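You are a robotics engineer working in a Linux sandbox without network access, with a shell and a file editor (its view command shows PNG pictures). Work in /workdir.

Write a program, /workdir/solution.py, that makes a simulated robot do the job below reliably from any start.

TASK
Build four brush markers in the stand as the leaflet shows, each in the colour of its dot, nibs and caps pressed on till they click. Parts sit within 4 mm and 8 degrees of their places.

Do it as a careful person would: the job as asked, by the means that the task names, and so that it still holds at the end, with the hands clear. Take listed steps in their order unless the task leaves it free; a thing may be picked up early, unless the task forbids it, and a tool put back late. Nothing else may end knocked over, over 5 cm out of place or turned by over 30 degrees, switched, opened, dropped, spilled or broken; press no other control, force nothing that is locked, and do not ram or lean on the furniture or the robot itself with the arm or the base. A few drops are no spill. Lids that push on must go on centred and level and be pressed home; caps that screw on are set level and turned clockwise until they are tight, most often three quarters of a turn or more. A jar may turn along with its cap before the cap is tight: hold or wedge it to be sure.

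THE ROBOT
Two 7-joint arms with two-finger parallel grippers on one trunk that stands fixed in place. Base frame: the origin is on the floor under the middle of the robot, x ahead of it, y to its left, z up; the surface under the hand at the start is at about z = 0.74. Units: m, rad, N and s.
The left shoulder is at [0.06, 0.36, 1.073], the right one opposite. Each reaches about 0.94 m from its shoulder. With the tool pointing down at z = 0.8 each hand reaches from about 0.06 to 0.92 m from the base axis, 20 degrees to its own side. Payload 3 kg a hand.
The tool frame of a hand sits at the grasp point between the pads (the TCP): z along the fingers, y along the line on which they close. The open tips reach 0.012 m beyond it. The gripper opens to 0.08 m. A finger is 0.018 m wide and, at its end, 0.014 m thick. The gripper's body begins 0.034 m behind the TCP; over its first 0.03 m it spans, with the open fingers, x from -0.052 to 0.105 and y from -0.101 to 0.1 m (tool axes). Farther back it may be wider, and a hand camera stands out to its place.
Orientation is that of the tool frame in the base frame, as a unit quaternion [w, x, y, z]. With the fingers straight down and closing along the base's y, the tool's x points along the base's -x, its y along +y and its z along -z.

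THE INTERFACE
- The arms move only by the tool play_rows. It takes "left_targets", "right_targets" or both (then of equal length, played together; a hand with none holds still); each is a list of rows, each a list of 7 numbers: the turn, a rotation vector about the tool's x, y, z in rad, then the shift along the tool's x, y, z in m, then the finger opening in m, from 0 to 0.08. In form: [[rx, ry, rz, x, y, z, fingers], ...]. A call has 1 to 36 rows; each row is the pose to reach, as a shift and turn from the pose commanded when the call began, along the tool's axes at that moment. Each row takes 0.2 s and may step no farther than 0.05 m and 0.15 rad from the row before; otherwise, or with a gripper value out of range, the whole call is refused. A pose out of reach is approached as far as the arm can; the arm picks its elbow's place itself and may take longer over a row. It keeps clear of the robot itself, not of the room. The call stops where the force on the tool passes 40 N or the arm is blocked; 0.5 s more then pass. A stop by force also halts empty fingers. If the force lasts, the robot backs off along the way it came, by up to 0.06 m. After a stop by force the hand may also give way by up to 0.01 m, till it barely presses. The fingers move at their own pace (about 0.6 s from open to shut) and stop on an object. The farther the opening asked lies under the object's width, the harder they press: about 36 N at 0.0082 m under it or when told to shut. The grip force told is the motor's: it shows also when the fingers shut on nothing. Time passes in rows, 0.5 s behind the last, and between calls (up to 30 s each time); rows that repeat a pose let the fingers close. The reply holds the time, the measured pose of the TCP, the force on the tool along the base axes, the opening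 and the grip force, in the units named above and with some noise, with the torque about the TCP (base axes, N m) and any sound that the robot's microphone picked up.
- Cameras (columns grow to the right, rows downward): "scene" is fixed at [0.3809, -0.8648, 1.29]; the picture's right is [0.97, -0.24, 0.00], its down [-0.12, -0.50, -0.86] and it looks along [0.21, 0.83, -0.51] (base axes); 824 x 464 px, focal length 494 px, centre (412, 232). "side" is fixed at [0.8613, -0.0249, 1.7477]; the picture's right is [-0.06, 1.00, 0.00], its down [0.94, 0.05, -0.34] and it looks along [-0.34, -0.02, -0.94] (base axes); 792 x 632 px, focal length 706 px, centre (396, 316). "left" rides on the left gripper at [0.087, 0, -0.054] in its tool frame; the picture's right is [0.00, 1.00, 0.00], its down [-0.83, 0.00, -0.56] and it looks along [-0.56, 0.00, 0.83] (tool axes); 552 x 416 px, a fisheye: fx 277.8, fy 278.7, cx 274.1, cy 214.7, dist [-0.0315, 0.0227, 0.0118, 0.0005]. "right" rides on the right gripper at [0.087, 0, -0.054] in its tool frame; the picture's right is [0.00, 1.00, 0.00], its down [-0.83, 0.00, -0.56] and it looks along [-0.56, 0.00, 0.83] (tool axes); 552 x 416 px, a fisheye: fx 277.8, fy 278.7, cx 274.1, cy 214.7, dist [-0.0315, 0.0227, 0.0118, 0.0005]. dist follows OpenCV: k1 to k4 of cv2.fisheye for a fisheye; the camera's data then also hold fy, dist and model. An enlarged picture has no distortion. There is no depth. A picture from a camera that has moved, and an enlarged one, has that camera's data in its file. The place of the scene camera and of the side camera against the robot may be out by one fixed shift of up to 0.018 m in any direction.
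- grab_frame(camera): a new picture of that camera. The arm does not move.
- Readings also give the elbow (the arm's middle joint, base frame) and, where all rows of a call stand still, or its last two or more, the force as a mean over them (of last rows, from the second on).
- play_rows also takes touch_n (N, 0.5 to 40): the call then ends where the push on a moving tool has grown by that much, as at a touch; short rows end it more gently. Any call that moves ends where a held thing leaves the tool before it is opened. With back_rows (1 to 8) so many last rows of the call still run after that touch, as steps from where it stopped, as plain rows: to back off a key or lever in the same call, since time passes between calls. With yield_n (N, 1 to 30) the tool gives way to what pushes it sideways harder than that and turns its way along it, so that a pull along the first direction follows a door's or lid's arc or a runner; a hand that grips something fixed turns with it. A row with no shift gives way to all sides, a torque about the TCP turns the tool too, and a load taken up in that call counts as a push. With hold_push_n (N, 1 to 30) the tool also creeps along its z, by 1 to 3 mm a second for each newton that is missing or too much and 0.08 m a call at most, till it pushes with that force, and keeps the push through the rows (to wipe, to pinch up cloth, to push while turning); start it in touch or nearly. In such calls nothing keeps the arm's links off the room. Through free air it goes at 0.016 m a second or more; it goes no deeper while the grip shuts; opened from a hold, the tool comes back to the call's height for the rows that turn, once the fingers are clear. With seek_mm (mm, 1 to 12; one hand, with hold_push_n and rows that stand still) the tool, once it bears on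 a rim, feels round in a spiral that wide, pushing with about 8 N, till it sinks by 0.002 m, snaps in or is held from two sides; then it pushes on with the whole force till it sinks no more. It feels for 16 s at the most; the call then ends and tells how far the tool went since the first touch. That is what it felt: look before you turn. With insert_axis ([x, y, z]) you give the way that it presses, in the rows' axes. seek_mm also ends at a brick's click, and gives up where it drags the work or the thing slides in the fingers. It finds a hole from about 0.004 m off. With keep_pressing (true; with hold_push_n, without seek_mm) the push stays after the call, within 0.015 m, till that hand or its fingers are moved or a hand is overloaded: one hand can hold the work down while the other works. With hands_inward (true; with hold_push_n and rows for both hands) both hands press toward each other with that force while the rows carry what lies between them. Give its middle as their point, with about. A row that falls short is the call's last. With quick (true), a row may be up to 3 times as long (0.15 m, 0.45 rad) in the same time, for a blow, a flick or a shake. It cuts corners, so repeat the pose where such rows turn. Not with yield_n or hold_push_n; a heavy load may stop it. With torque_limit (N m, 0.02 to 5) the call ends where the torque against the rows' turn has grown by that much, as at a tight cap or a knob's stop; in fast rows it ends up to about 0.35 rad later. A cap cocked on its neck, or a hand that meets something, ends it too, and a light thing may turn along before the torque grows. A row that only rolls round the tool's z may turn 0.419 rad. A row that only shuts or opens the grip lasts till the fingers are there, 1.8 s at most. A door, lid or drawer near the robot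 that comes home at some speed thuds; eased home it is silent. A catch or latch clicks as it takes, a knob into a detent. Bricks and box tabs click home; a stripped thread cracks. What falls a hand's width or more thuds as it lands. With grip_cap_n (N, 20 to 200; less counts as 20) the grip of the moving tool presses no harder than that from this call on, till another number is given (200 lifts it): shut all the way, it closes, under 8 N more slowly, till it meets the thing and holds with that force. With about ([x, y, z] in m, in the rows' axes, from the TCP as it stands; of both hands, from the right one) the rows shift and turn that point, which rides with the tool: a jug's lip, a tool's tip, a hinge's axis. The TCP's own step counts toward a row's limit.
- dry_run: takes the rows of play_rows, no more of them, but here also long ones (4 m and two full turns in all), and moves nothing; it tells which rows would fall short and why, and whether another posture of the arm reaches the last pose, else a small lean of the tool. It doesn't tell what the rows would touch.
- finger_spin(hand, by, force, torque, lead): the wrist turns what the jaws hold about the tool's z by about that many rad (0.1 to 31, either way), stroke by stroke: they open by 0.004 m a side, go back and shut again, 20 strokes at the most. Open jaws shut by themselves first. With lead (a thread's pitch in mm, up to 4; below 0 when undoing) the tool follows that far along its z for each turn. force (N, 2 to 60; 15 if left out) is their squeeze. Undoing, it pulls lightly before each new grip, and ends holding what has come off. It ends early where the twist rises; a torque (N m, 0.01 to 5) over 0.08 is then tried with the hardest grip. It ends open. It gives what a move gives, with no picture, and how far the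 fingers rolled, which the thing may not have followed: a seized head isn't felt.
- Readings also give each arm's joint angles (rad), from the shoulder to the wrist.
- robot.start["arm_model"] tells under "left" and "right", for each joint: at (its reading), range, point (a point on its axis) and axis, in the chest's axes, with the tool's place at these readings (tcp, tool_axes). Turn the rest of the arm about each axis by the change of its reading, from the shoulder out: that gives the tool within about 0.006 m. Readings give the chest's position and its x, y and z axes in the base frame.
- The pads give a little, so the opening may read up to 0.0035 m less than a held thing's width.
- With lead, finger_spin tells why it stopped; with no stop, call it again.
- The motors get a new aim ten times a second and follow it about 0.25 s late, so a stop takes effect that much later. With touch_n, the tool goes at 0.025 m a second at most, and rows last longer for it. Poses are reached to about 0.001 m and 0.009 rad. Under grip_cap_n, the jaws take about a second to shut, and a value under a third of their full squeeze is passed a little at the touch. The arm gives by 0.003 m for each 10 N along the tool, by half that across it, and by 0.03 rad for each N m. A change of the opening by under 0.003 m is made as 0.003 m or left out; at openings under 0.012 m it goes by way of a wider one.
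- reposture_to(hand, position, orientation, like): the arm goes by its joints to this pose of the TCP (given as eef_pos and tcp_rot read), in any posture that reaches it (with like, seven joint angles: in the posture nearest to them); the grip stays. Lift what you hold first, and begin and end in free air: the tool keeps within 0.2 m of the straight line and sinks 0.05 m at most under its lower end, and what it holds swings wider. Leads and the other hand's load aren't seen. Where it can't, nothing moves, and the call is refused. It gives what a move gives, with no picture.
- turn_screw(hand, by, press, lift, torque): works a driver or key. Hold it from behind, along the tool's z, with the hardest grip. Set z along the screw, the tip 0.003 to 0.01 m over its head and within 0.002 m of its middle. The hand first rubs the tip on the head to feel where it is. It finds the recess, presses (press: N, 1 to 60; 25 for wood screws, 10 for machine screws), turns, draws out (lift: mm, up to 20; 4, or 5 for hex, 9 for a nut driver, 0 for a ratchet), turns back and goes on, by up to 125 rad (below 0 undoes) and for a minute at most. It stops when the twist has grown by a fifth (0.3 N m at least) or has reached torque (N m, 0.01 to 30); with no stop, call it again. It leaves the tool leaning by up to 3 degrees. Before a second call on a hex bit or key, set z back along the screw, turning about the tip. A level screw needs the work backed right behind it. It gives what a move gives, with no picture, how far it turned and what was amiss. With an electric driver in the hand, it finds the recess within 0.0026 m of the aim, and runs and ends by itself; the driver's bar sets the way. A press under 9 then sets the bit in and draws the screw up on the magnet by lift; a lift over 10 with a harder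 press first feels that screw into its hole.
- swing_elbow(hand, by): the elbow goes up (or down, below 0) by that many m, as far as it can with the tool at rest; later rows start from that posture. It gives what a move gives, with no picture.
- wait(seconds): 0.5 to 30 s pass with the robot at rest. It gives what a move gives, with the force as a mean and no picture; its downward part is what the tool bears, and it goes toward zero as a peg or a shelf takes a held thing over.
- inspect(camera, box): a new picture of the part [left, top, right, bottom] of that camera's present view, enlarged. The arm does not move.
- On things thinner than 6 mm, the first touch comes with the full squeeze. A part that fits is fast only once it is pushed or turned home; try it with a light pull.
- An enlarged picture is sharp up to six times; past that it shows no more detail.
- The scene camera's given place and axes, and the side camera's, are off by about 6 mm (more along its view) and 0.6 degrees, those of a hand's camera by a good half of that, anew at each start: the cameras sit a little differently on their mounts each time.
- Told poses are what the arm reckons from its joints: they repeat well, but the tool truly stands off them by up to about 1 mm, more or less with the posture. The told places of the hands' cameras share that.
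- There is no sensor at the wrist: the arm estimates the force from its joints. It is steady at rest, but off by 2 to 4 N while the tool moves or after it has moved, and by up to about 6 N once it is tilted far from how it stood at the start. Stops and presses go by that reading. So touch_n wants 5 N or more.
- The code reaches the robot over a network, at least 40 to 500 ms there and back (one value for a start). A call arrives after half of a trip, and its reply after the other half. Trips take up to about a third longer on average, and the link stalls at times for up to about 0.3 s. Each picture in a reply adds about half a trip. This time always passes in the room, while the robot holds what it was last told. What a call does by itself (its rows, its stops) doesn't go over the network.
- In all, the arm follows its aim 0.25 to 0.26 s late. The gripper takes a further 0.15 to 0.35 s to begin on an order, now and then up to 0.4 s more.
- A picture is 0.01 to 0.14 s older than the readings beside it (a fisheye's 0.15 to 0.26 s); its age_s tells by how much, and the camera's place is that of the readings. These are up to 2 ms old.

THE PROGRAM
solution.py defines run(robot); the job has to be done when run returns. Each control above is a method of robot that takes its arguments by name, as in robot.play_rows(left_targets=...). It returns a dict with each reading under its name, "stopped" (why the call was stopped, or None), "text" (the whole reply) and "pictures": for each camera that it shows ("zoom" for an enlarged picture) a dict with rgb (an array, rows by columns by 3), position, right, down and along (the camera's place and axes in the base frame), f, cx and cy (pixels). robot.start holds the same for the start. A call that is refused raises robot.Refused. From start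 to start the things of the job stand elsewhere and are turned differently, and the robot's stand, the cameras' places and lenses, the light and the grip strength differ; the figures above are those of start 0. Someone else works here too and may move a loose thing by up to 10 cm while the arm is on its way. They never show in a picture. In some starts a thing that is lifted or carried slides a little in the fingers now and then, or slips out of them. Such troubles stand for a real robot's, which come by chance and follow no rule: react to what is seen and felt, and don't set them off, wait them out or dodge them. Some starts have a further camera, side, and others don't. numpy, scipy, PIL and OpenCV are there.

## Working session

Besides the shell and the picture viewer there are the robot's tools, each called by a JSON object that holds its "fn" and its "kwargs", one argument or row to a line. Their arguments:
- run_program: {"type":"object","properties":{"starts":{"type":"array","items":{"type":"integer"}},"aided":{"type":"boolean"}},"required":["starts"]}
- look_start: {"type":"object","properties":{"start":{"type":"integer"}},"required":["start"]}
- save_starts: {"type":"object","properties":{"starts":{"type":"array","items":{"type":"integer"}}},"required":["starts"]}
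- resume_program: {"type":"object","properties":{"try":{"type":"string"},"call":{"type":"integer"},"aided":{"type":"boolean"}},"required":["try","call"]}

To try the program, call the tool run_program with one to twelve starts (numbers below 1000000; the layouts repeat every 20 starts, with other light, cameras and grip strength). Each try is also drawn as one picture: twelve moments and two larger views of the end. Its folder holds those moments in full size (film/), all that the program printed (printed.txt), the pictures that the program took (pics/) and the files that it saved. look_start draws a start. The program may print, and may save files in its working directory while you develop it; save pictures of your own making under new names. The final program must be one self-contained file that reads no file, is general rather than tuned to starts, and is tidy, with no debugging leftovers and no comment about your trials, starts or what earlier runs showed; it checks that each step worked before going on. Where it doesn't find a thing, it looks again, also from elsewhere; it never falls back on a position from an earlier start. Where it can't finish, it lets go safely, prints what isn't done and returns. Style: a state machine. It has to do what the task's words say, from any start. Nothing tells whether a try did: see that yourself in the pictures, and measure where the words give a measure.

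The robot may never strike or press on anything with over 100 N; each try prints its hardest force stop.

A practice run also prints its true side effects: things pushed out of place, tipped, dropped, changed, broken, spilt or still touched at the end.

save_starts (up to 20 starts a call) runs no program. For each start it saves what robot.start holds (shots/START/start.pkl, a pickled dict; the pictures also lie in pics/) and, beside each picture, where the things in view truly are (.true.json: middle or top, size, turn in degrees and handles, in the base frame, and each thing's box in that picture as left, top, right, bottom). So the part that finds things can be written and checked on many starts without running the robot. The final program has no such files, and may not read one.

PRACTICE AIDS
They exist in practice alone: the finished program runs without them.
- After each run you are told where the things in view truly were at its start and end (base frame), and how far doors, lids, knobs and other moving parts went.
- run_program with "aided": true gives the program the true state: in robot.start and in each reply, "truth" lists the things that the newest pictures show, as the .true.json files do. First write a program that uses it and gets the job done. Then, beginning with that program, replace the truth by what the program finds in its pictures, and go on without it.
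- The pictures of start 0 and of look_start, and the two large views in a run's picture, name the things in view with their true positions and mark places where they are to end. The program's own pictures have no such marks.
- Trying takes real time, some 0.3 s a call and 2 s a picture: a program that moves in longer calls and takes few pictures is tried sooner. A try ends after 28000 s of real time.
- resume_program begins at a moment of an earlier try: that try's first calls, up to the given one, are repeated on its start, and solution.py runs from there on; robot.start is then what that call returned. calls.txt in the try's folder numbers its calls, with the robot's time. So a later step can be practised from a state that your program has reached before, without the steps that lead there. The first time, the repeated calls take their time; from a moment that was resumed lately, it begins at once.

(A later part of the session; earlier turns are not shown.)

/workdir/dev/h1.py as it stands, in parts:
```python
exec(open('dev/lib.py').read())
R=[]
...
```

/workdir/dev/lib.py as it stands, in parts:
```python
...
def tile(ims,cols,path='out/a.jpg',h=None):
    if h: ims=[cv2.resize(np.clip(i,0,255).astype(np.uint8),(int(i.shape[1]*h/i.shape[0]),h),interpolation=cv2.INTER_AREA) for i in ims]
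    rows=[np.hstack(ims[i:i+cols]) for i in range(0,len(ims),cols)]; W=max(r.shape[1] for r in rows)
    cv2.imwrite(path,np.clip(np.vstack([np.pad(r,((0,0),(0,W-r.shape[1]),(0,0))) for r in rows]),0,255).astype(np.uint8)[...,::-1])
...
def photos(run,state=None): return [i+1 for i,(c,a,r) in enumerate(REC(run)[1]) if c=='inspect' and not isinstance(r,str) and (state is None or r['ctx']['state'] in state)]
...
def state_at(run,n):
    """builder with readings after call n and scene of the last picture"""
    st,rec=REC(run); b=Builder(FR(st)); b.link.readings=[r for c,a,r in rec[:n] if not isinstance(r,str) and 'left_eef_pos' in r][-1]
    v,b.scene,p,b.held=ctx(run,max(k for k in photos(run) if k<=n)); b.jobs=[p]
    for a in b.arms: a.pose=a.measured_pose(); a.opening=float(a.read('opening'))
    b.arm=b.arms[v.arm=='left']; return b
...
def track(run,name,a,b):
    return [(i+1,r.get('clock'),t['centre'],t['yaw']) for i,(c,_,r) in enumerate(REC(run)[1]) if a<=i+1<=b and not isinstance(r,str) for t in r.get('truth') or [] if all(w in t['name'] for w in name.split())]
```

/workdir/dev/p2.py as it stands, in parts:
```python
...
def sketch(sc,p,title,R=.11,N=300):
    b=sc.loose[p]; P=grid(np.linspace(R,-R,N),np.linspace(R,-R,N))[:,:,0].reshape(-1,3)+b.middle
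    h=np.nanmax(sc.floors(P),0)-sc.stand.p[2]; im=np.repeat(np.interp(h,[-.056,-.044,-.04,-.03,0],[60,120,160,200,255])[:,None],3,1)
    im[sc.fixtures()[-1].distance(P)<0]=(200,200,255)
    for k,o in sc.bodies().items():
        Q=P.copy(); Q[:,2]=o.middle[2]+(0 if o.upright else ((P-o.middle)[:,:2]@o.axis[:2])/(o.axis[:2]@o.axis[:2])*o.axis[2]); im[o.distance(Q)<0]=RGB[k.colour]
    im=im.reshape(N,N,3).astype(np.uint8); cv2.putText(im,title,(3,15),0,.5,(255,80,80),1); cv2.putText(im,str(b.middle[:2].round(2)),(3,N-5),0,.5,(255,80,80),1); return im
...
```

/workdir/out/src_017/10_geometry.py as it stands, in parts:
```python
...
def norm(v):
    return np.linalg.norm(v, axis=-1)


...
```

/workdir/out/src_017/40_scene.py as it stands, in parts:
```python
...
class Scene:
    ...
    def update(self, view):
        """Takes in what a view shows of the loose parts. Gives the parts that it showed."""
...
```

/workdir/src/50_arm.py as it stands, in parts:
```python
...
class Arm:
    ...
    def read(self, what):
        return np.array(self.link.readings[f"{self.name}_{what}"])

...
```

{"fn": "run_program", "kwargs": {
  "starts": [63,64,65,66,67,68,72,73,76,78],
  "aided": true
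}}

```text
start 63: the program ran to its end; ended at 1150 s after 517 calls; force stops 0; side effects: none; picture: runs/018_start63/film.png
truly, at the start (base frame, m): pink marker barrel middle [0.506, 0.268, 0.77], turned 90.0 degrees; pink ink cartridge middle [0.65, 0.199, 0.8], turned 90.0 degrees; yellow marker barrel middle [0.506, 0.158, 0.77], turned 90.0 degrees; yellow ink cartridge middle [0.65, 0.331, 0.8], turned 90.0 degrees; teal marker barrel middle [0.506, 0.323, 0.77], turned 90.0 degrees; teal ink cartridge middle [0.65, 0.155, 0.8], turned 90.0 degrees; purple marker barrel middle [0.506, 0.213, 0.77], turned 90.0 degrees; purple ink cartridge middle [0.65, 0.287, 0.8], turned 90.0 degrees; pink brush nib middle [0.472, -0.336, 0.761], turned -114.0 degrees; pink marker cap middle [0.479, -0.274, 0.762], turned -63.0 degrees; yellow brush nib middle [0.47, -0.386, 0.761], turned -21.0 degrees; yellow marker cap middle [0.68, -0.114, 0.762], turned -5.0 degrees; teal brush nib middle [0.412, -0.166, 0.761], turned 85.0 degrees; teal marker cap middle [0.482, -0.069, 0.762], turned 20.0 degrees; purple brush nib middle [0.481, -0.112, 0.761], turned -67.0 degrees; purple marker cap middle [0.494, -0.024, 0.762], turned 33.0 degrees
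truly, at the end (base frame, m): pink marker barrel middle [0.598, 0.057, 0.803], turned 102.0 degrees; pink ink cartridge middle [0.598, 0.057, 0.816], turned 97.0 degrees; yellow marker barrel middle [0.598, -0.001, 0.803], turned 94.0 degrees; yellow ink cartridge middle [0.598, -0.001, 0.816], turned 93.0 degrees; teal marker barrel middle [0.598, -0.059, 0.803], turned 126.0 degrees; teal ink cartridge middle [0.598, -0.06, 0.816], turned 13.0 degrees; purple marker barrel middle [0.637, 0.114, 0.762], turned 95.0 degrees; purple ink cartridge middle [0.65, 0.287, 0.8], turned 90.0 degrees; pink brush nib middle [0.598, 0.057, 0.862], turned 166.0 degrees; pink marker cap middle [0.598, 0.057, 0.864], turned -167.0 degrees; yellow brush nib middle [0.598, -0.001, 0.862], turned -166.0 degrees; yellow marker cap middle [0.598, -0.001, 0.864], turned 168.0 degrees; teal brush nib middle [0.598, -0.059, 0.862], turned -166.0 degrees; teal marker cap middle [0.598, -0.059, 0.864], turned 163.0 degrees; purple brush nib middle [0.491, -0.156, 0.76], turned -91.0 degrees; purple marker cap middle [0.493, -0.022, 0.763], turned 124.0 degrees
The pink marker is built.
The yellow marker is built.
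The teal marker is built.
Not done: the purple marker lacks its barrel, cartridge, nib, cap.
Trouble: the purple barrel: no hand can get at it.

start 64: the program ran to its end; ended at 1416 s after 653 calls; force stops 0; side effects: none; picture: runs/018_start64/film.png
truly, at the start (base frame, m): pink marker barrel middle [0.406, 0.219, 0.77], turned 90.0 degrees; pink ink cartridge middle [0.55, 0.149, 0.8], turned 90.0 degrees; yellow marker barrel middle [0.406, 0.109, 0.77], turned 90.0 degrees; yellow ink cartridge middle [0.55, 0.281, 0.8], turned 90.0 degrees; teal marker barrel middle [0.406, 0.274, 0.77], turned 90.0 degrees; teal ink cartridge middle [0.55, 0.105, 0.8], turned 90.0 degrees; purple marker barrel middle [0.406, 0.164, 0.77], turned 90.0 degrees; purple ink cartridge middle [0.55, 0.237, 0.8], turned 90.0 degrees; pink brush nib middle [0.369, -0.007, 0.76], turned 164.0 degrees; pink marker cap middle [0.475, -0.581, 0.751], turned 91.0 degrees; yellow brush nib middle [0.617, -0.424, 0.761], turned -70.0 degrees; yellow marker cap middle [0.333, -0.286, 0.763], turned -8.0 degrees; teal brush nib middle [0.475, -0.248, 0.761], turned 59.0 degrees; teal marker cap middle [0.596, -0.242, 0.763], turned -159.0 degrees; purple brush nib middle [0.391, -0.366, 0.761], turned 65.0 degrees; purple marker cap middle [0.575, -0.397, 0.763], turned 125.0 degrees
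truly, at the end (base frame, m): pink marker barrel middle [0.498, 0.007, 0.803], turned -177.0 degrees; pink ink cartridge middle [0.498, 0.007, 0.816], turned 97.0 degrees; yellow marker barrel middle [0.498, -0.051, 0.803], turned 105.0 degrees; yellow ink cartridge middle [0.498, -0.051, 0.816], turned 91.0 degrees; teal marker barrel middle [0.498, -0.109, 0.803], turned 105.0 degrees; teal ink cartridge middle [0.498, -0.109, 0.816], turned 104.0 degrees; purple marker barrel middle [0.498, -0.166, 0.803], turned 101.0 degrees; purple ink cartridge middle [0.498, -0.167, 0.816], turned 134.0 degrees; pink brush nib middle [0.498, 0.007, 0.862], turned 105.0 degrees; pink marker cap middle [0.498, 0.007, 0.864], turned -15.0 degrees; yellow brush nib middle [0.498, -0.051, 0.862], turned 166.0 degrees; yellow marker cap middle [0.498, -0.051, 0.864], turned -149.0 degrees; teal brush nib middle [0.498, -0.109, 0.862], turned -135.0 degrees; teal marker cap middle [0.498, -0.109, 0.864], turned 135.0 degrees; purple brush nib middle [0.498, -0.166, 0.862], turned 107.0 degrees; purple marker cap middle [0.498, -0.166, 0.864], turned -164.0 degrees
The pink marker is built.
The yellow marker is built.
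The teal marker is built.
The purple marker is built.

start 65: the program ran to its end; ended at 546 s after 295 calls; force stops 0; side effects: none; picture: runs/018_start65/film.png
truly, at the start (base frame, m): pink marker barrel middle [0.556, 0.418, 0.77], turned 90.0 degrees; pink ink cartridge middle [0.7, 0.349, 0.8], turned 90.0 degrees; yellow marker barrel middle [0.556, 0.308, 0.77], turned 90.0 degrees; yellow ink cartridge middle [0.7, 0.481, 0.8], turned 90.0 degrees; teal marker barrel middle [0.556, 0.473, 0.77], turned 90.0 degrees; teal ink cartridge middle [0.7, 0.305, 0.8], turned 90.0 degrees; purple marker barrel middle [0.556, 0.363, 0.77], turned 90.0 degrees; purple ink cartridge middle [0.7, 0.437, 0.8], turned 90.0 degrees; pink brush nib middle [0.725, -0.05, 0.76], turned -68.0 degrees; pink marker cap middle [0.704, 0.021, 0.763], turned -70.0 degrees; yellow brush nib middle [0.72, -0.175, 0.76], turned -52.0 degrees; yellow marker cap middle [0.57, 0.043, 0.763], turned 41.0 degrees; teal brush nib middle [0.512, -0.225, 0.761], turned 54.0 degrees; teal marker cap middle [0.565, 0.15, 0.763], turned -77.0 degrees; purple brush nib middle [0.619, -0.12, 0.761], turned 56.0 degrees; purple marker cap middle [0.455, -0.075, 0.763], turned 140.0 degrees
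truly, at the end (base frame, m): pink marker barrel middle [0.649, 0.207, 0.803], turned 105.0 degrees; pink ink cartridge middle [0.7, 0.349, 0.8], turned 90.0 degrees; yellow marker barrel middle [0.648, 0.149, 0.803], turned 88.0 degrees; yellow ink cartridge middle [0.706, 0.41, 0.826], turned 90.0 degrees; teal marker barrel middle [0.648, 0.091, 0.803], turned 102.0 degrees; teal ink cartridge middle [0.648, 0.091, 0.816], turned 100.0 degrees; purple marker barrel middle [0.648, 0.033, 0.803], turned 33.0 degrees; purple ink cartridge middle [0.648, 0.033, 0.816], turned 91.0 degrees; pink brush nib middle [0.725, -0.05, 0.76], turned -68.0 degrees; pink marker cap middle [0.71, 0.062, 0.763], turned 126.0 degrees; yellow brush nib middle [0.72, -0.175, 0.76], turned -52.0 degrees; yellow marker cap middle [0.499, -0.001, 0.762], turned 90.0 degrees; teal brush nib middle [0.512, -0.225, 0.761], turned 54.0 degrees; teal marker cap middle [0.565, 0.15, 0.763], turned -77.0 degrees; purple brush nib middle [0.619, -0.121, 0.76], turned 46.0 degrees; purple marker cap middle [0.455, -0.075, 0.763], turned 140.0 degrees

start 66: the program ran to its end; ended at 1590 s after 714 calls; force stops 0; side effects: none; picture: runs/018_start66/film.png
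truly, at the start (base frame, m): pink marker barrel middle [0.506, 0.419, 0.77], turned 90.0 degrees; pink ink cartridge middle [0.65, 0.349, 0.8], turned 90.0 degrees; yellow marker barrel middle [0.506, 0.309, 0.77], turned 90.0 degrees; yellow ink cartridge middle [0.65, 0.481, 0.8], turned 90.0 degrees; teal marker barrel middle [0.506, 0.474, 0.77], turned 90.0 degrees; teal ink cartridge middle [0.65, 0.305, 0.8], turned 90.0 degrees; purple marker barrel middle [0.506, 0.364, 0.77], turned 90.0 degrees; purple ink cartridge middle [0.65, 0.437, 0.8], turned 90.0 degrees; pink brush nib middle [0.511, 0.178, 0.76], turned 145.0 degrees; pink marker cap middle [0.723, -0.149, 0.762], turned 88.0 degrees; yellow brush nib middle [0.458, 0.055, 0.76], turned -115.0 degrees; yellow marker cap middle [0.523, 0.084, 0.763], turned 38.0 degrees; teal brush nib middle [0.735, -0.186, 0.752], turned 56.0 degrees; teal marker cap middle [0.478, -0.188, 0.763], turned 32.0 degrees; purple brush nib middle [0.498, -0.126, 0.761], turned 83.0 degrees; purple marker cap middle [0.484, -0.039, 0.763], turned -150.0 degrees
truly, at the end (base frame, m): pink marker barrel middle [0.599, 0.207, 0.803], turned 104.0 degrees; pink ink cartridge middle [0.598, 0.207, 0.816], turned 93.0 degrees; yellow marker barrel middle [0.598, 0.148, 0.803], turned 105.0 degrees; yellow ink cartridge middle [0.598, 0.148, 0.816], turned 90.0 degrees; teal marker barrel middle [0.598, 0.091, 0.803], turned 104.0 degrees; teal ink cartridge middle [0.598, 0.09, 0.816], turned 128.0 degrees; purple marker barrel middle [0.598, 0.033, 0.803], turned 88.0 degrees; purple ink cartridge middle [0.733, 0.317, 0.754], turned -116.0 degrees; pink brush nib middle [0.599, 0.207, 0.862], turned -135.0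 degrees; pink marker cap middle [0.599, 0.207, 0.864], turned -165.0 degrees; yellow brush nib middle [0.598, 0.148, 0.862], turned -166.0 degrees; yellow marker cap middle [0.598, 0.148, 0.864], turned 166.0 degrees; teal brush nib middle [0.598, 0.091, 0.862], turned 166.0 degrees; teal marker cap middle [0.598, 0.091, 0.864], turned -163.0 degrees; purple brush nib middle [0.5, -0.127, 0.761], turned -89.0 degrees; purple marker cap middle [0.483, -0.04, 0.763], turned -150.0 degrees
The pink marker is built.
The yellow marker is built.
The teal marker is built.
Not done: the purple marker lacks its cartridge, nib, cap.
Trouble: the purple cartridge: it couldn't be got into a good grip.

start 67: the program ran to its end; ended at 1225 s after 575 calls; force stops 1, the hardest at 48 N; side effects: none; picture: runs/018_start67/film.png
truly, at the start (base frame, m): pink marker barrel middle [0.456, 0.318, 0.77], turned 90.0 degrees; pink ink cartridge middle [0.6, 0.249, 0.8], turned 90.0 degrees; yellow marker barrel middle [0.456, 0.208, 0.77], turned 90.0 degrees; yellow ink cartridge middle [0.6, 0.381, 0.8], turned 90.0 degrees; teal marker barrel middle [0.456, 0.373, 0.77], turned 90.0 degrees; teal ink cartridge middle [0.6, 0.205, 0.8], turned 90.0 degrees; purple marker barrel middle [0.456, 0.263, 0.77], turned 90.0 degrees; purple ink cartridge middle [0.6, 0.337, 0.8], turned 90.0 degrees; pink brush nib middle [0.438, -0.219, 0.761], turned -134.0 degrees; pink marker cap middle [0.426, -0.352, 0.762], turned 53.0 degrees; yellow brush nib middle [0.58, -0.197, 0.766], turned 12.0 degrees; yellow marker cap middle [0.611, -0.13, 0.762], turned 0.0 degrees; teal brush nib middle [0.431, 0.154, 0.761], turned 32.0 degrees; teal marker cap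 middle [0.438, -0.135, 0.762], turned 52.0 degrees; purple brush nib middle [0.626, -0.176, 0.761], turned 54.0 degrees; purple marker cap middle [0.375, -0.119, 0.762], turned 69.0 degrees
truly, at the end (base frame, m): pink marker barrel middle [0.548, 0.107, 0.803], turned 103.0 degrees; pink ink cartridge middle [0.549, 0.107, 0.816], turned -17.0 degrees; yellow marker barrel middle [0.548, 0.05, 0.803], turned 75.0 degrees; yellow ink cartridge middle [0.549, 0.049, 0.816], turned 90.0 degrees; teal marker barrel middle [0.548, -0.009, 0.803], turned 105.0 degrees; teal ink cartridge middle [0.548, -0.009, 0.816], turned 105.0 degrees; purple marker barrel middle [0.548, -0.067, 0.803], turned 105.0 degrees; purple ink cartridge middle [0.548, -0.067, 0.816], turned 92.0 degrees; pink brush nib middle [0.548, 0.107, 0.862], turned -167.0 degrees; pink marker cap middle [0.548, 0.107, 0.864], turned 164.0 degrees; yellow brush nib middle [0.548, 0.05, 0.862], turned -172.0 degrees; yellow marker cap middle [0.548, 0.05, 0.864], turned -178.0 degrees; teal brush nib middle [0.548, -0.009, 0.862], turned -174.0 degrees; teal marker cap middle [0.548, -0.009, 0.864], turned 156.0 degrees; purple brush nib middle [0.548, -0.067, 0.862], turned -164.0 degrees; purple marker cap middle [0.548, -0.067, 0.864], turned 163.0 degrees
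The pink marker is built.
The yellow marker is built.
The teal marker is built.
The purple marker is built.

start 68: the program ran to its end; ended at 1103 s after 607 calls; force stops 0; side effects: none; picture: runs/018_start68/film.png
truly, at the start (base frame, m): pink marker barrel middle [0.556, 0.318, 0.77], turned 90.0 degrees; pink ink cartridge middle [0.7, 0.249, 0.8], turned 90.0 degrees; yellow marker barrel middle [0.556, 0.208, 0.77], turned 90.0 degrees; yellow ink cartridge middle [0.7, 0.381, 0.8], turned 90.0 degrees; teal marker barrel middle [0.556, 0.373, 0.77], turned 90.0 degrees; teal ink cartridge middle [0.7, 0.205, 0.8], turned 90.0 degrees; purple marker barrel middle [0.556, 0.263, 0.77], turned 90.0 degrees; purple ink cartridge middle [0.7, 0.337, 0.8], turned 90.0 degrees; pink brush nib middle [0.572, 0.086, 0.761], turned -45.0 degrees; pink marker cap middle [0.486, -0.226, 0.762], turned 33.0 degrees; yellow brush nib middle [0.744, -0.148, 0.761], turned 25.0 degrees; yellow marker cap middle [0.508, -0.118, 0.762], turned 34.0 degrees; teal brush nib middle [0.736, -0.192, 0.761], turned -61.0 degrees; teal marker cap middle [0.631, -0.135, 0.762], turned 36.0 degrees; purple brush nib middle [0.579, -0.125, 0.761], turned -65.0 degrees; purple marker cap middle [0.481, -0.338, 0.762], turned 22.0 degrees
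truly, at the end (base frame, m): pink marker barrel middle [0.648, 0.109, 0.803], turned 75.0 degrees; pink ink cartridge middle [0.648, 0.109, 0.816], turned 89.0 degrees; yellow marker barrel middle [0.647, 0.05, 0.803], turned 101.0 degrees; yellow ink cartridge middle [0.709, 0.309, 0.826], turned 90.0 degrees; teal marker barrel middle [0.647, -0.007, 0.803], turned 106.0 degrees; teal ink cartridge middle [0.647, -0.007, 0.816], turned 102.0 degrees; purple marker barrel middle [0.646, -0.065, 0.803], turned 101.0 degrees; purple ink cartridge middle [0.646, -0.066, 0.816], turned 96.0 degrees; pink brush nib middle [0.648, 0.109, 0.862], turned 106.0 degrees; pink marker cap middle [0.648, 0.109, 0.864], turned 164.0 degrees; yellow brush nib middle [0.746, -0.148, 0.761], turned 15.0 degrees; yellow marker cap middle [0.507, -0.116, 0.763], turned 114.0 degrees; teal brush nib middle [0.647, -0.007, 0.862], turned -104.0 degrees; teal marker cap middle [0.647, -0.007, 0.864], turned 103.0 degrees; purple brush nib middle [0.646, -0.065, 0.862], turned 178.0 degrees; purple marker cap middle [0.646, -0.065, 0.864], turned 164.0 degrees
The pink marker is built.
Not done: the yellow marker lacks its cartridge, nib, cap.
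The teal marker is built.
The purple marker is built.
Trouble: the yellow cartridge: it wasn't found.

start 72: the program ran to its end; ended at 1326 s after 593 calls; force stops 0; side effects: none; picture: runs/018_start72/film.png
truly, at the start (base frame, m): pink marker barrel middle [0.506, 0.368, 0.77], turned 90.0 degrees; pink ink cartridge middle [0.65, 0.299, 0.8], turned 90.0 degrees; yellow marker barrel middle [0.506, 0.258, 0.77], turned 90.0 degrees; yellow ink cartridge middle [0.65, 0.431, 0.8], turned 90.0 degrees; teal marker barrel middle [0.506, 0.423, 0.77], turned 90.0 degrees; teal ink cartridge middle [0.65, 0.255, 0.8], turned 90.0 degrees; purple marker barrel middle [0.506, 0.313, 0.77], turned 90.0 degrees; purple ink cartridge middle [0.65, 0.387, 0.8], turned 90.0 degrees; pink brush nib middle [0.666, -0.067, 0.76], turned 4.0 degrees; pink marker cap middle [0.719, -0.071, 0.762], turned 87.0 degrees; yellow brush nib middle [0.561, -0.237, 0.76], turned -119.0 degrees; yellow marker cap middle [0.709, -0.28, 0.762], turned 71.0 degrees; teal brush nib middle [0.498, -0.406, 0.749], turned -114.0 degrees; teal marker cap middle [0.683, -0.223, 0.763], turned -168.0 degrees; purple brush nib middle [0.525, -0.066, 0.761], turned 95.0 degrees; purple marker cap middle [0.712, -0.032, 0.762], turned -144.0 degrees
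truly, at the end (base frame, m): pink marker barrel middle [0.598, 0.157, 0.803], turned 105.0 degrees; pink ink cartridge middle [0.598, 0.157, 0.816], turned 90.0 degrees; yellow marker barrel middle [0.599, 0.1, 0.803], turned 105.0 degrees; yellow ink cartridge middle [0.599, 0.1, 0.816], turned 91.0 degrees; teal marker barrel middle [0.598, 0.041, 0.803], turned 102.0 degrees; teal ink cartridge middle [0.598, 0.041, 0.816], turned 102.0 degrees; purple marker barrel middle [0.598, -0.017, 0.803], turned 135.0 degrees; purple ink cartridge middle [0.598, -0.017, 0.816], turned 96.0 degrees; pink brush nib middle [0.598, 0.157, 0.862], turned -134.0 degrees; pink marker cap middle [0.783, 0.037, 0.751], turned -8.0 degrees; yellow brush nib middle [0.599, 0.1, 0.862], turned 161.0 degrees; yellow marker cap middle [0.599, 0.1, 0.864], turned -164.0 degrees; teal brush nib middle [0.598, 0.041, 0.862], turned -15.0 degrees; teal marker cap middle [0.598, 0.041, 0.864], turned 155.0 degrees; purple brush nib middle [0.598, -0.017, 0.862], turned -166.0 degrees; purple marker cap middle [0.598, -0.017, 0.864], turned -170.0 degrees
Not done: the pink marker lacks its cap.
The yellow marker is built.
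The teal marker is built.
The purple marker is built.
Trouble: the pink cap: no hand can get at it.

start 73: the program ran to its end; ended at 1408 s after 746 calls; force stops 0; side effects: none; picture: runs/018_start73/film.png
truly, at the start (base frame, m): pink marker barrel middle [0.506, 0.368, 0.77], turned 90.0 degrees; pink ink cartridge middle [0.65, 0.299, 0.8], turned 90.0 degrees; yellow marker barrel middle [0.506, 0.258, 0.77], turned 90.0 degrees; yellow ink cartridge middle [0.65, 0.431, 0.8], turned 90.0 degrees; teal marker barrel middle [0.506, 0.423, 0.77], turned 90.0 degrees; teal ink cartridge middle [0.65, 0.255, 0.8], turned 90.0 degrees; purple marker barrel middle [0.506, 0.313, 0.77], turned 90.0 degrees; purple ink cartridge middle [0.65, 0.387, 0.8], turned 90.0 degrees; pink brush nib middle [0.649, -0.084, 0.76], turned 48.0 degrees; pink marker cap middle [0.502, -0.311, 0.762], turned 179.0 degrees; yellow brush nib middle [0.459, -0.117, 0.76], turned -153.0 degrees; yellow marker cap middle [0.703, -0.218, 0.763], turned 168.0 degrees; teal brush nib middle [0.667, 0.175, 0.76], turned 114.0 degrees; teal marker cap middle [0.586, -0.277, 0.763], turned 124.0 degrees; purple brush nib middle [0.488, -0.196, 0.76], turned -13.0 degrees; purple marker cap middle [0.72, 0.102, 0.762], turned 88.0 degrees
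truly, at the end (base frame, m): pink marker barrel middle [0.599, 0.157, 0.803], turned -68.0 degrees; pink ink cartridge middle [0.599, 0.157, 0.816], turned 89.0 degrees; yellow marker barrel middle [0.599, 0.099, 0.803], turned 103.0 degrees; yellow ink cartridge middle [0.599, 0.099, 0.816], turned 104.0 degrees; teal marker barrel middle [0.599, 0.041, 0.803], turned 103.0 degrees; teal ink cartridge middle [0.599, 0.041, 0.816], turned 104.0 degrees; purple marker barrel middle [0.598, -0.017, 0.803], turned 103.0 degrees; purple ink cartridge middle [0.598, -0.017, 0.816], turned -137.0 degrees; pink brush nib middle [0.599, 0.157, 0.862], turned -165.0 degrees; pink marker cap middle [0.599, 0.157, 0.864], turned 166.0 degrees; yellow brush nib middle [0.599, 0.099, 0.862], turned -14.0 degrees; yellow marker cap middle [0.599, 0.099, 0.864], turned -144.0 degrees; teal brush nib middle [0.599, 0.041, 0.862], turned 99.0 degrees; teal marker cap middle [0.599, 0.041, 0.864], turned 179.0 degrees; purple brush nib middle [0.598, -0.017, 0.862], turned 171.0 degrees; purple marker cap middle [0.598, -0.017, 0.864], turned -153.0 degrees
The pink marker is built.
The yellow marker is built.
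The teal marker is built.
The purple marker is built.

start 76: the program ran to its end; ended at 1599 s after 627 calls; force stops 0; side effects: none; picture: runs/018_start76/film.png
truly, at the start (base frame, m): pink marker barrel middle [0.606, 0.268, 0.77], turned 90.0 degrees; pink ink cartridge middle [0.75, 0.199, 0.8], turned 90.0 degrees; yellow marker barrel middle [0.606, 0.158, 0.77], turned 90.0 degrees; yellow ink cartridge middle [0.75, 0.331, 0.8], turned 90.0 degrees; teal marker barrel middle [0.606, 0.323, 0.77], turned 90.0 degrees; teal ink cartridge middle [0.75, 0.155, 0.8], turned 90.0 degrees; purple marker barrel middle [0.606, 0.213, 0.77], turned 90.0 degrees; purple ink cartridge middle [0.75, 0.287, 0.8], turned 90.0 degrees; pink brush nib middle [0.802, -0.104, 0.761], turned -76.0 degrees; pink marker cap middle [0.579, -0.213, 0.762], turned 82.0 degrees; yellow brush nib middle [0.577, -0.284, 0.761], turned -104.0 degrees; yellow marker cap middle [0.799, -0.245, 0.762], turned 123.0 degrees; teal brush nib middle [0.769, 0.047, 0.761], turned 22.0 degrees; teal marker cap middle [0.518, -0.099, 0.762], turned 117.0 degrees; purple brush nib middle [0.788, -0.156, 0.761], turned -97.0 degrees; purple marker cap middle [0.812, -0.059, 0.762], turned 30.0 degrees
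truly, at the end (base frame, m): pink marker barrel middle [0.698, 0.058, 0.803], turned 103.0 degrees; pink ink cartridge middle [0.699, 0.058, 0.816], turned 95.0 degrees; yellow marker barrel middle [0.699, 0.0, 0.803], turned 105.0 degrees; yellow ink cartridge middle [0.699, 0.0, 0.816], turned 86.0 degrees; teal marker barrel middle [0.715, 0.362, 0.762], turned 15.0 degrees; teal ink cartridge middle [0.75, 0.155, 0.8], turned 90.0 degrees; purple marker barrel middle [0.698, -0.117, 0.803], turned 101.0 degrees; purple ink cartridge middle [0.779, 0.112, 0.757], turned -58.0 degrees; pink brush nib middle [0.698, 0.058, 0.862], turned -149.0 degrees; pink marker cap middle [0.698, 0.058, 0.864], turned 167.0 degrees; yellow brush nib middle [0.699, 0.0, 0.862], turned 164.0 degrees; yellow marker cap middle [0.699, 0.0, 0.864], turned 166.0 degrees; teal brush nib middle [0.549, 0.05, 0.761], turned -90.0 degrees; teal marker cap middle [0.517, -0.097, 0.763], turned 119.0 degrees; purple brush nib middle [0.788, -0.158, 0.761], turned -85.0 degrees; purple marker cap middle [0.55, -0.352, 0.763], turned -90.0 degrees
The pink marker is built.
The yellow marker is built.
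Not done: the teal marker lacks its barrel, cartridge, nib, cap.
Not done: the purple marker lacks its cartridge, nib, cap.
Trouble: the teal barrel: it couldn't be got into a good grip.
Trouble: the purple cartridge: no hand can get at it.

start 78: the program ran to its end; ended at 1121 s after 614 calls; force stops 0; side effects: none; picture: runs/018_start78/film.png
truly, at the start (base frame, m): pink marker barrel middle [0.456, 0.269, 0.77], turned 90.0 degrees; pink ink cartridge middle [0.6, 0.199, 0.8], turned 90.0 degrees; yellow marker barrel middle [0.456, 0.159, 0.77], turned 90.0 degrees; yellow ink cartridge middle [0.6, 0.331, 0.8], turned 90.0 degrees; teal marker barrel middle [0.456, 0.324, 0.77], turned 90.0 degrees; teal ink cartridge middle [0.6, 0.155, 0.8], turned 90.0 degrees; purple marker barrel middle [0.456, 0.214, 0.77], turned 90.0 degrees; purple ink cartridge middle [0.6, 0.287, 0.8], turned 90.0 degrees; pink brush nib middle [0.69, -0.194, 0.748], turned -7.0 degrees; pink marker cap middle [0.435, -0.349, 0.763], turned 57.0 degrees; yellow brush nib middle [0.409, -0.235, 0.76], turned -54.0 degrees; yellow marker cap middle [0.364, -0.196, 0.763], turned -151.0 degrees; teal brush nib middle [0.391, -0.35, 0.761], turned -24.0 degrees; teal marker cap middle [0.655, -0.2, 0.763], turned -151.0 degrees; purple brush nib middle [0.508, -0.205, 0.76], turned 102.0 degrees; purple marker cap middle [0.624, -0.075, 0.763], turned 41.0 degrees
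truly, at the end (base frame, m): pink marker barrel middle [0.548, 0.057, 0.803], turned 101.0 degrees; pink ink cartridge middle [0.548, 0.057, 0.816], turned 105.0 degrees; yellow marker barrel middle [0.548, 0.0, 0.803], turned 104.0 degrees; yellow ink cartridge middle [0.548, 0.0, 0.816], turned 91.0 degrees; teal marker barrel middle [0.548, -0.058, 0.803], turned 106.0 degrees; teal ink cartridge middle [0.548, -0.058, 0.816], turned -134.0 degrees; purple marker barrel middle [0.547, -0.116, 0.803], turned 44.0 degrees; purple ink cartridge middle [0.547, -0.116, 0.816], turned 90.0 degrees; pink brush nib middle [0.548, 0.057, 0.862], turned -86.0 degrees; pink marker cap middle [0.548, 0.057, 0.864], turned -165.0 degrees; yellow brush nib middle [0.548, 0.0, 0.862], turned -165.0 degrees; yellow marker cap middle [0.548, 0.0, 0.864], turned 179.0 degrees; teal brush nib middle [0.548, -0.058, 0.862], turned 144.0 degrees; teal marker cap middle [0.548, -0.058, 0.864], turned 107.0 degrees; purple brush nib middle [0.547, -0.116, 0.862], turned -103.0 degrees; purple marker cap middle [0.547, -0.116, 0.864], turned -179.0 degrees
The pink marker is built.
The yellow marker is built.
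The teal marker is built.
The purple marker is built.
```

```bash
cd /workdir
grep -h "felt" runs/018*/log.txt | awk '{printf "%s %s | ", substr($4,1,6),$6}'; echo; tail -n 14 runs/018_start65/log.txt | cut -c1-170; for s in 65 68; do grep INJECT runs/018_start$s/log.txt; done; python3 - <<'E'
exec(open('dev/lib.py').read())
for r in ('018_start65','018_start68'):
    l=None
    for t in track(r,'yellow cartridge',0,999):
        if l is None or norm(np.subtract(t[2],l))>.003: print(r,t); l=t[2]
E
grep -B6 -A2 "limit" runs/018_start67/log.txt | cut -c1-170
```

```text
0.7968 0.7957 | 0.7965 0.7961 | 0.7968 0.7964 | 0.7966 0.7972 | 0.7957 0.7935 | 0.7971 0.7970 | 0.7961 0.7950 | 0.7963 0.7963 | 0.7963 0.7958 | 0.7965 0.7968 | 0.7968 0.7967 | 0.7964 0.7970 | 0.7955 0.7945 | 0.7961 0.7965 | 0.7958 0.7941 | 0.7965 0.7961 | 0.7958 0.7957 | 0.7968 0.7970 | 0.7966 0.7945 | 0.7962 0.7964 | 
  File "solution.py", line 1961, in g
    return f(self,*a)
  File "solution.py", line 1656, in locate
    if not view or not (part in scene.update(view) or scene.confirm(view, part)):
                                                      ~~~~~~~~~~~~~^^^^^^^^^^^^
  File "solution.py", line 1953, in g
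    r=f(self,*a,**k); _log('   ',fmt(self,a,r)); return r
                                 ~~~^^^^^^^^^^
  File "solution.py", line 1986, in <lambda>
    _trace(Scene,'confirm',lambda s,a,r:f"confirm {r} {_BF and _BF.pop()} {_vs(a[1],s.loose[a[1]])}")
                                                                                    ~~~~~~~^^^^^^
KeyError: Part(shape=<<run_path>.Shape object at 0x7fb454b14e10>, colour='yellow')

 546.2 #295 END real 675 cpu 87
 212.1 #107 INJECT 0.81 [709.2, 30.1, 930.6]
 469.3 #256 INJECT 0.26 [704.9, 409.7, 943.5]
 239.8 #129 INJECT 0.16 [610.0, 233.1, 869.3]
 403.3 #222 INJECT 0.3 [706.8, 308.2, 941.9]
 633.1 #334 INJECT 0.48 [635.2, -133.6, 907.1]
 976.1 #533 INJECT 0.46 [542.0, -100.2, 836.9]
018_start65 (1, 1.9, [0.7, 0.481, 0.8], 90.0)
018_start65 (254, 466.7, [0.699, 0.48, 0.84], 90.0)
018_start65 (255, 468.1, [0.7, 0.48, 0.9], 90.0)
018_start65 (256, 469.3, [0.706, 0.41, 0.908], 90.0)
018_start65 (257, 470.9, [0.706, 0.41, 0.826], 90.0)
018_start68 (1, 1.8, [0.7, 0.381, 0.8], 90.0)
018_start68 (220, 400.9, [0.7, 0.38, 0.84], 90.0)
018_start68 (221, 402.3, [0.701, 0.38, 0.899], 90.0)
018_start68 (222, 403.3, [0.709, 0.309, 0.908], 90.0)
018_start68 (223, 405.2, [0.709, 0.309, 0.826], 90.0)
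 587.2 #261     route l up 0.00 down 0.00 dq 0.6
 588.6 #262 INJECT 0.29 [589.0, 211.7, 887.9]
 592.7 #264 RECOVER pink cartridge injected drop
 594.7 #265 LOCATE  
 594.7 #265 SEARCH  
 594.7 #265     route l up 0.00 down 0.00 dq 2.1
 594.7 #266     reposture_to stopped: stopped (left hand): the force on the tool passed its limit at 48 N (the readings are from heard: None F [2.5, 2.0, 0.2]
 596.9 #266 RECOVER pink cartridge the left arm was stopped (stopped (left hand): the force on the tool passed its limit at 48 N (the readings are from after the stop); t
 596.9 #266 LOCATE  
 596.9 #266 SEARCH  
```

```bash
cd /workdir && sed -i 's/{_vs(a\[1\],s.loose\[a\[1\]\])}/{_vs(a[1],s.loose.get(a[1]))}/' dev/wrap.py && for s in 63 66 72 76; do echo "== $s"; grep -E "INJECT|SHOVE|SQUARE|HINDR|RECOVER|GIVE_UP|LAY_DOWN" runs/018_start$s/log.txt | awk '{printf "%s %s %s %s|",$2,substr($3,1,5),substr($4,1,2),($3=="RECOVER"?$6" "$7" "$8:"")}' | cut -c1-900; echo; done; cat > dev/p3.py <<'E'
src=open('dev/p2.py').read().rsplit("if __name__",1)[0]; exec(src)
def at(run,n):
    b=state_at(run,n); v,s,p,h=ctx(run,n); b.scene.update(v); return b,p
def last_locate(run,shape,colour): return [n for n in photos(run,['locate']) if REC(run)[1][n-1][2]['ctx']['part']==(shape,colour)]
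CASES=[('018_start63','barrel','purple'),('018_start66','cartridge','purple'),('018_start72','cap','pink'),('018_start76','barrel','teal'),('018_start76','cartridge','purple')]
if __name__=='__main__':
    ims=[];ims2=[]
    for run,sh,c in CASES:
        n=last_locate(run,sh,c)[-1]; b,p=at(run,n); ims.append(sketch(b.scene,p,f'{run[9:]} #{n}',.13,280)); ims2.append(cv2.resize(ctx(run,n)[0].rgb,(280,280)))
    tile(ims+ims2,5)
E
python3 dev/p3.py
```

```text
== 63
#55 SHOVE  |#69 LAY_D  |#86 INJEC 0. |#88 RECOV pu injected drop |#93 RECOV pu no hand can|#95 RECOV pu no hand can|#97 RECOV pu no hand can|#99 RECOV pu no hand can|#101 RECOV pu no hand can|#103 RECOV pu no hand can|#105 RECOV pu no hand can|#107 RECOV pu no hand can|#109 RECOV pu no hand can|#111 RECOV pu no hand can|#111 GIVE_ no |#188 INJEC 0. |#190 RECOV te injected drop |#202 LAY_D  |#315 INJEC 0. |#317 RECOV ye injected drop |#329 LAY_D  |#395 LAY_D  |#442 INJEC 0. |#444 RECOV ye injected drop |#457 LAY_D  |

== 66
#61 SQUAR  |#78 LAY_D  |#90 SQUAR  |#107 LAY_D  |#125 INJEC 0. |#127 RECOV pu injected drop |#237 INJEC 0. |#239 RECOV pu injected drop |#244 SHOVE  |#250 HINDR te |#260 LAY_D  |#260 RECOV te there is no|#261 LAY_D  |#261 RECOV te there is no|#262 LAY_D  |#262 RECOV te there is no|#263 LAY_D  |#263 RECOV te there is no|#264 LAY_D  |#264 RECOV te there is no|#265 LAY_D  |#265 RECOV te there is no|#266 LAY_D  |#266 RECOV te there is no|#267 LAY_D  |#267 RECOV te there is no|#268 LAY_D  |#268 RECOV te there is no|#269 LAY_D  |#269 RECOV te there is no|#270 LAY_D  |#270 RECOV te there is no|#271 LAY_D  |#271 RECOV te there is no|#272 LAY_D  |#272 RECOV te there is no|#273 GIVE_ th |#296 SHOVE  |#310 SQUAR  |#332 RECOV pu the fingers met|#338 RECOV pu it couldn't be|#345 RECOV pu it couldn't be|#351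 RECOV pu it couldn't be|#358 RECOV pu it couldn't be|#365 RECOV pu it couldn't be|#372 RECOV p

== 72
#65 INJEC 0. |#67 RECOV pu injected drop |#72 RECOV pu no hand can|#74 RECOV pu no hand can|#76 RECOV pu no hand can|#78 SHOVE  |#91 LAY_D  |#207 INJEC 0. |#209 RECOV pu injected drop |#307 LAY_D  |#403 LAY_D  |#405 INJEC 0. |#407 RECOV pi injected drop |#418 SQUAR  |#468 LAY_D  |#567 INJEC 0. |#569 RECOV pi injected drop |#574 RECOV pi no hand can|#576 RECOV pi no hand can|#578 RECOV pi no hand can|#580 RECOV pi no hand can|#582 RECOV pi no hand can|#584 RECOV pi no hand can|#586 RECOV pi no hand can|#588 RECOV pi no hand can|#590 RECOV pi no hand can|#592 RECOV pi no hand can|#592 GIVE_ no |

== 76
#55 SHOVE  |#68 SQUAR  |#84 LAY_D  |#104 LAY_D  |#118 LAY_D  |#155 INJEC 0. |#157 RECOV te injected drop |#162 HINDR ye |#171 LAY_D  |#171 RECOV ye there is no|#172 LAY_D  |#172 RECOV ye there is no|#173 LAY_D  |#173 RECOV ye there is no|#174 LAY_D  |#174 RECOV ye there is no|#175 LAY_D  |#175 RECOV ye there is no|#176 LAY_D  |#176 RECOV ye there is no|#177 LAY_D  |#177 RECOV ye there is no|#178 LAY_D  |#178 RECOV ye there is no|#179 LAY_D  |#179 RECOV ye there is no|#180 LAY_D  |#180 RECOV ye there is no|#181 LAY_D  |#181 RECOV ye there is no|#182 LAY_D  |#182 RECOV ye there is no|#183 LAY_D  |#183 RECOV ye there is no|#184 GIVE_ th |#198 RECOV te the fingers met|#200 HINDR ye |#210 LAY_D  |#210 RECOV ye there is no|#211 GIVE_ th |#218 HINDR ye |#227 LAY_D  |#227 RECOV ye there is no|#228 GIVE_ th |#235 HINDR ye |#244 LAY_D  |#244 RECOV ye there is no|#245 GIVE_ th |#252 HINDR ye |#262 
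```

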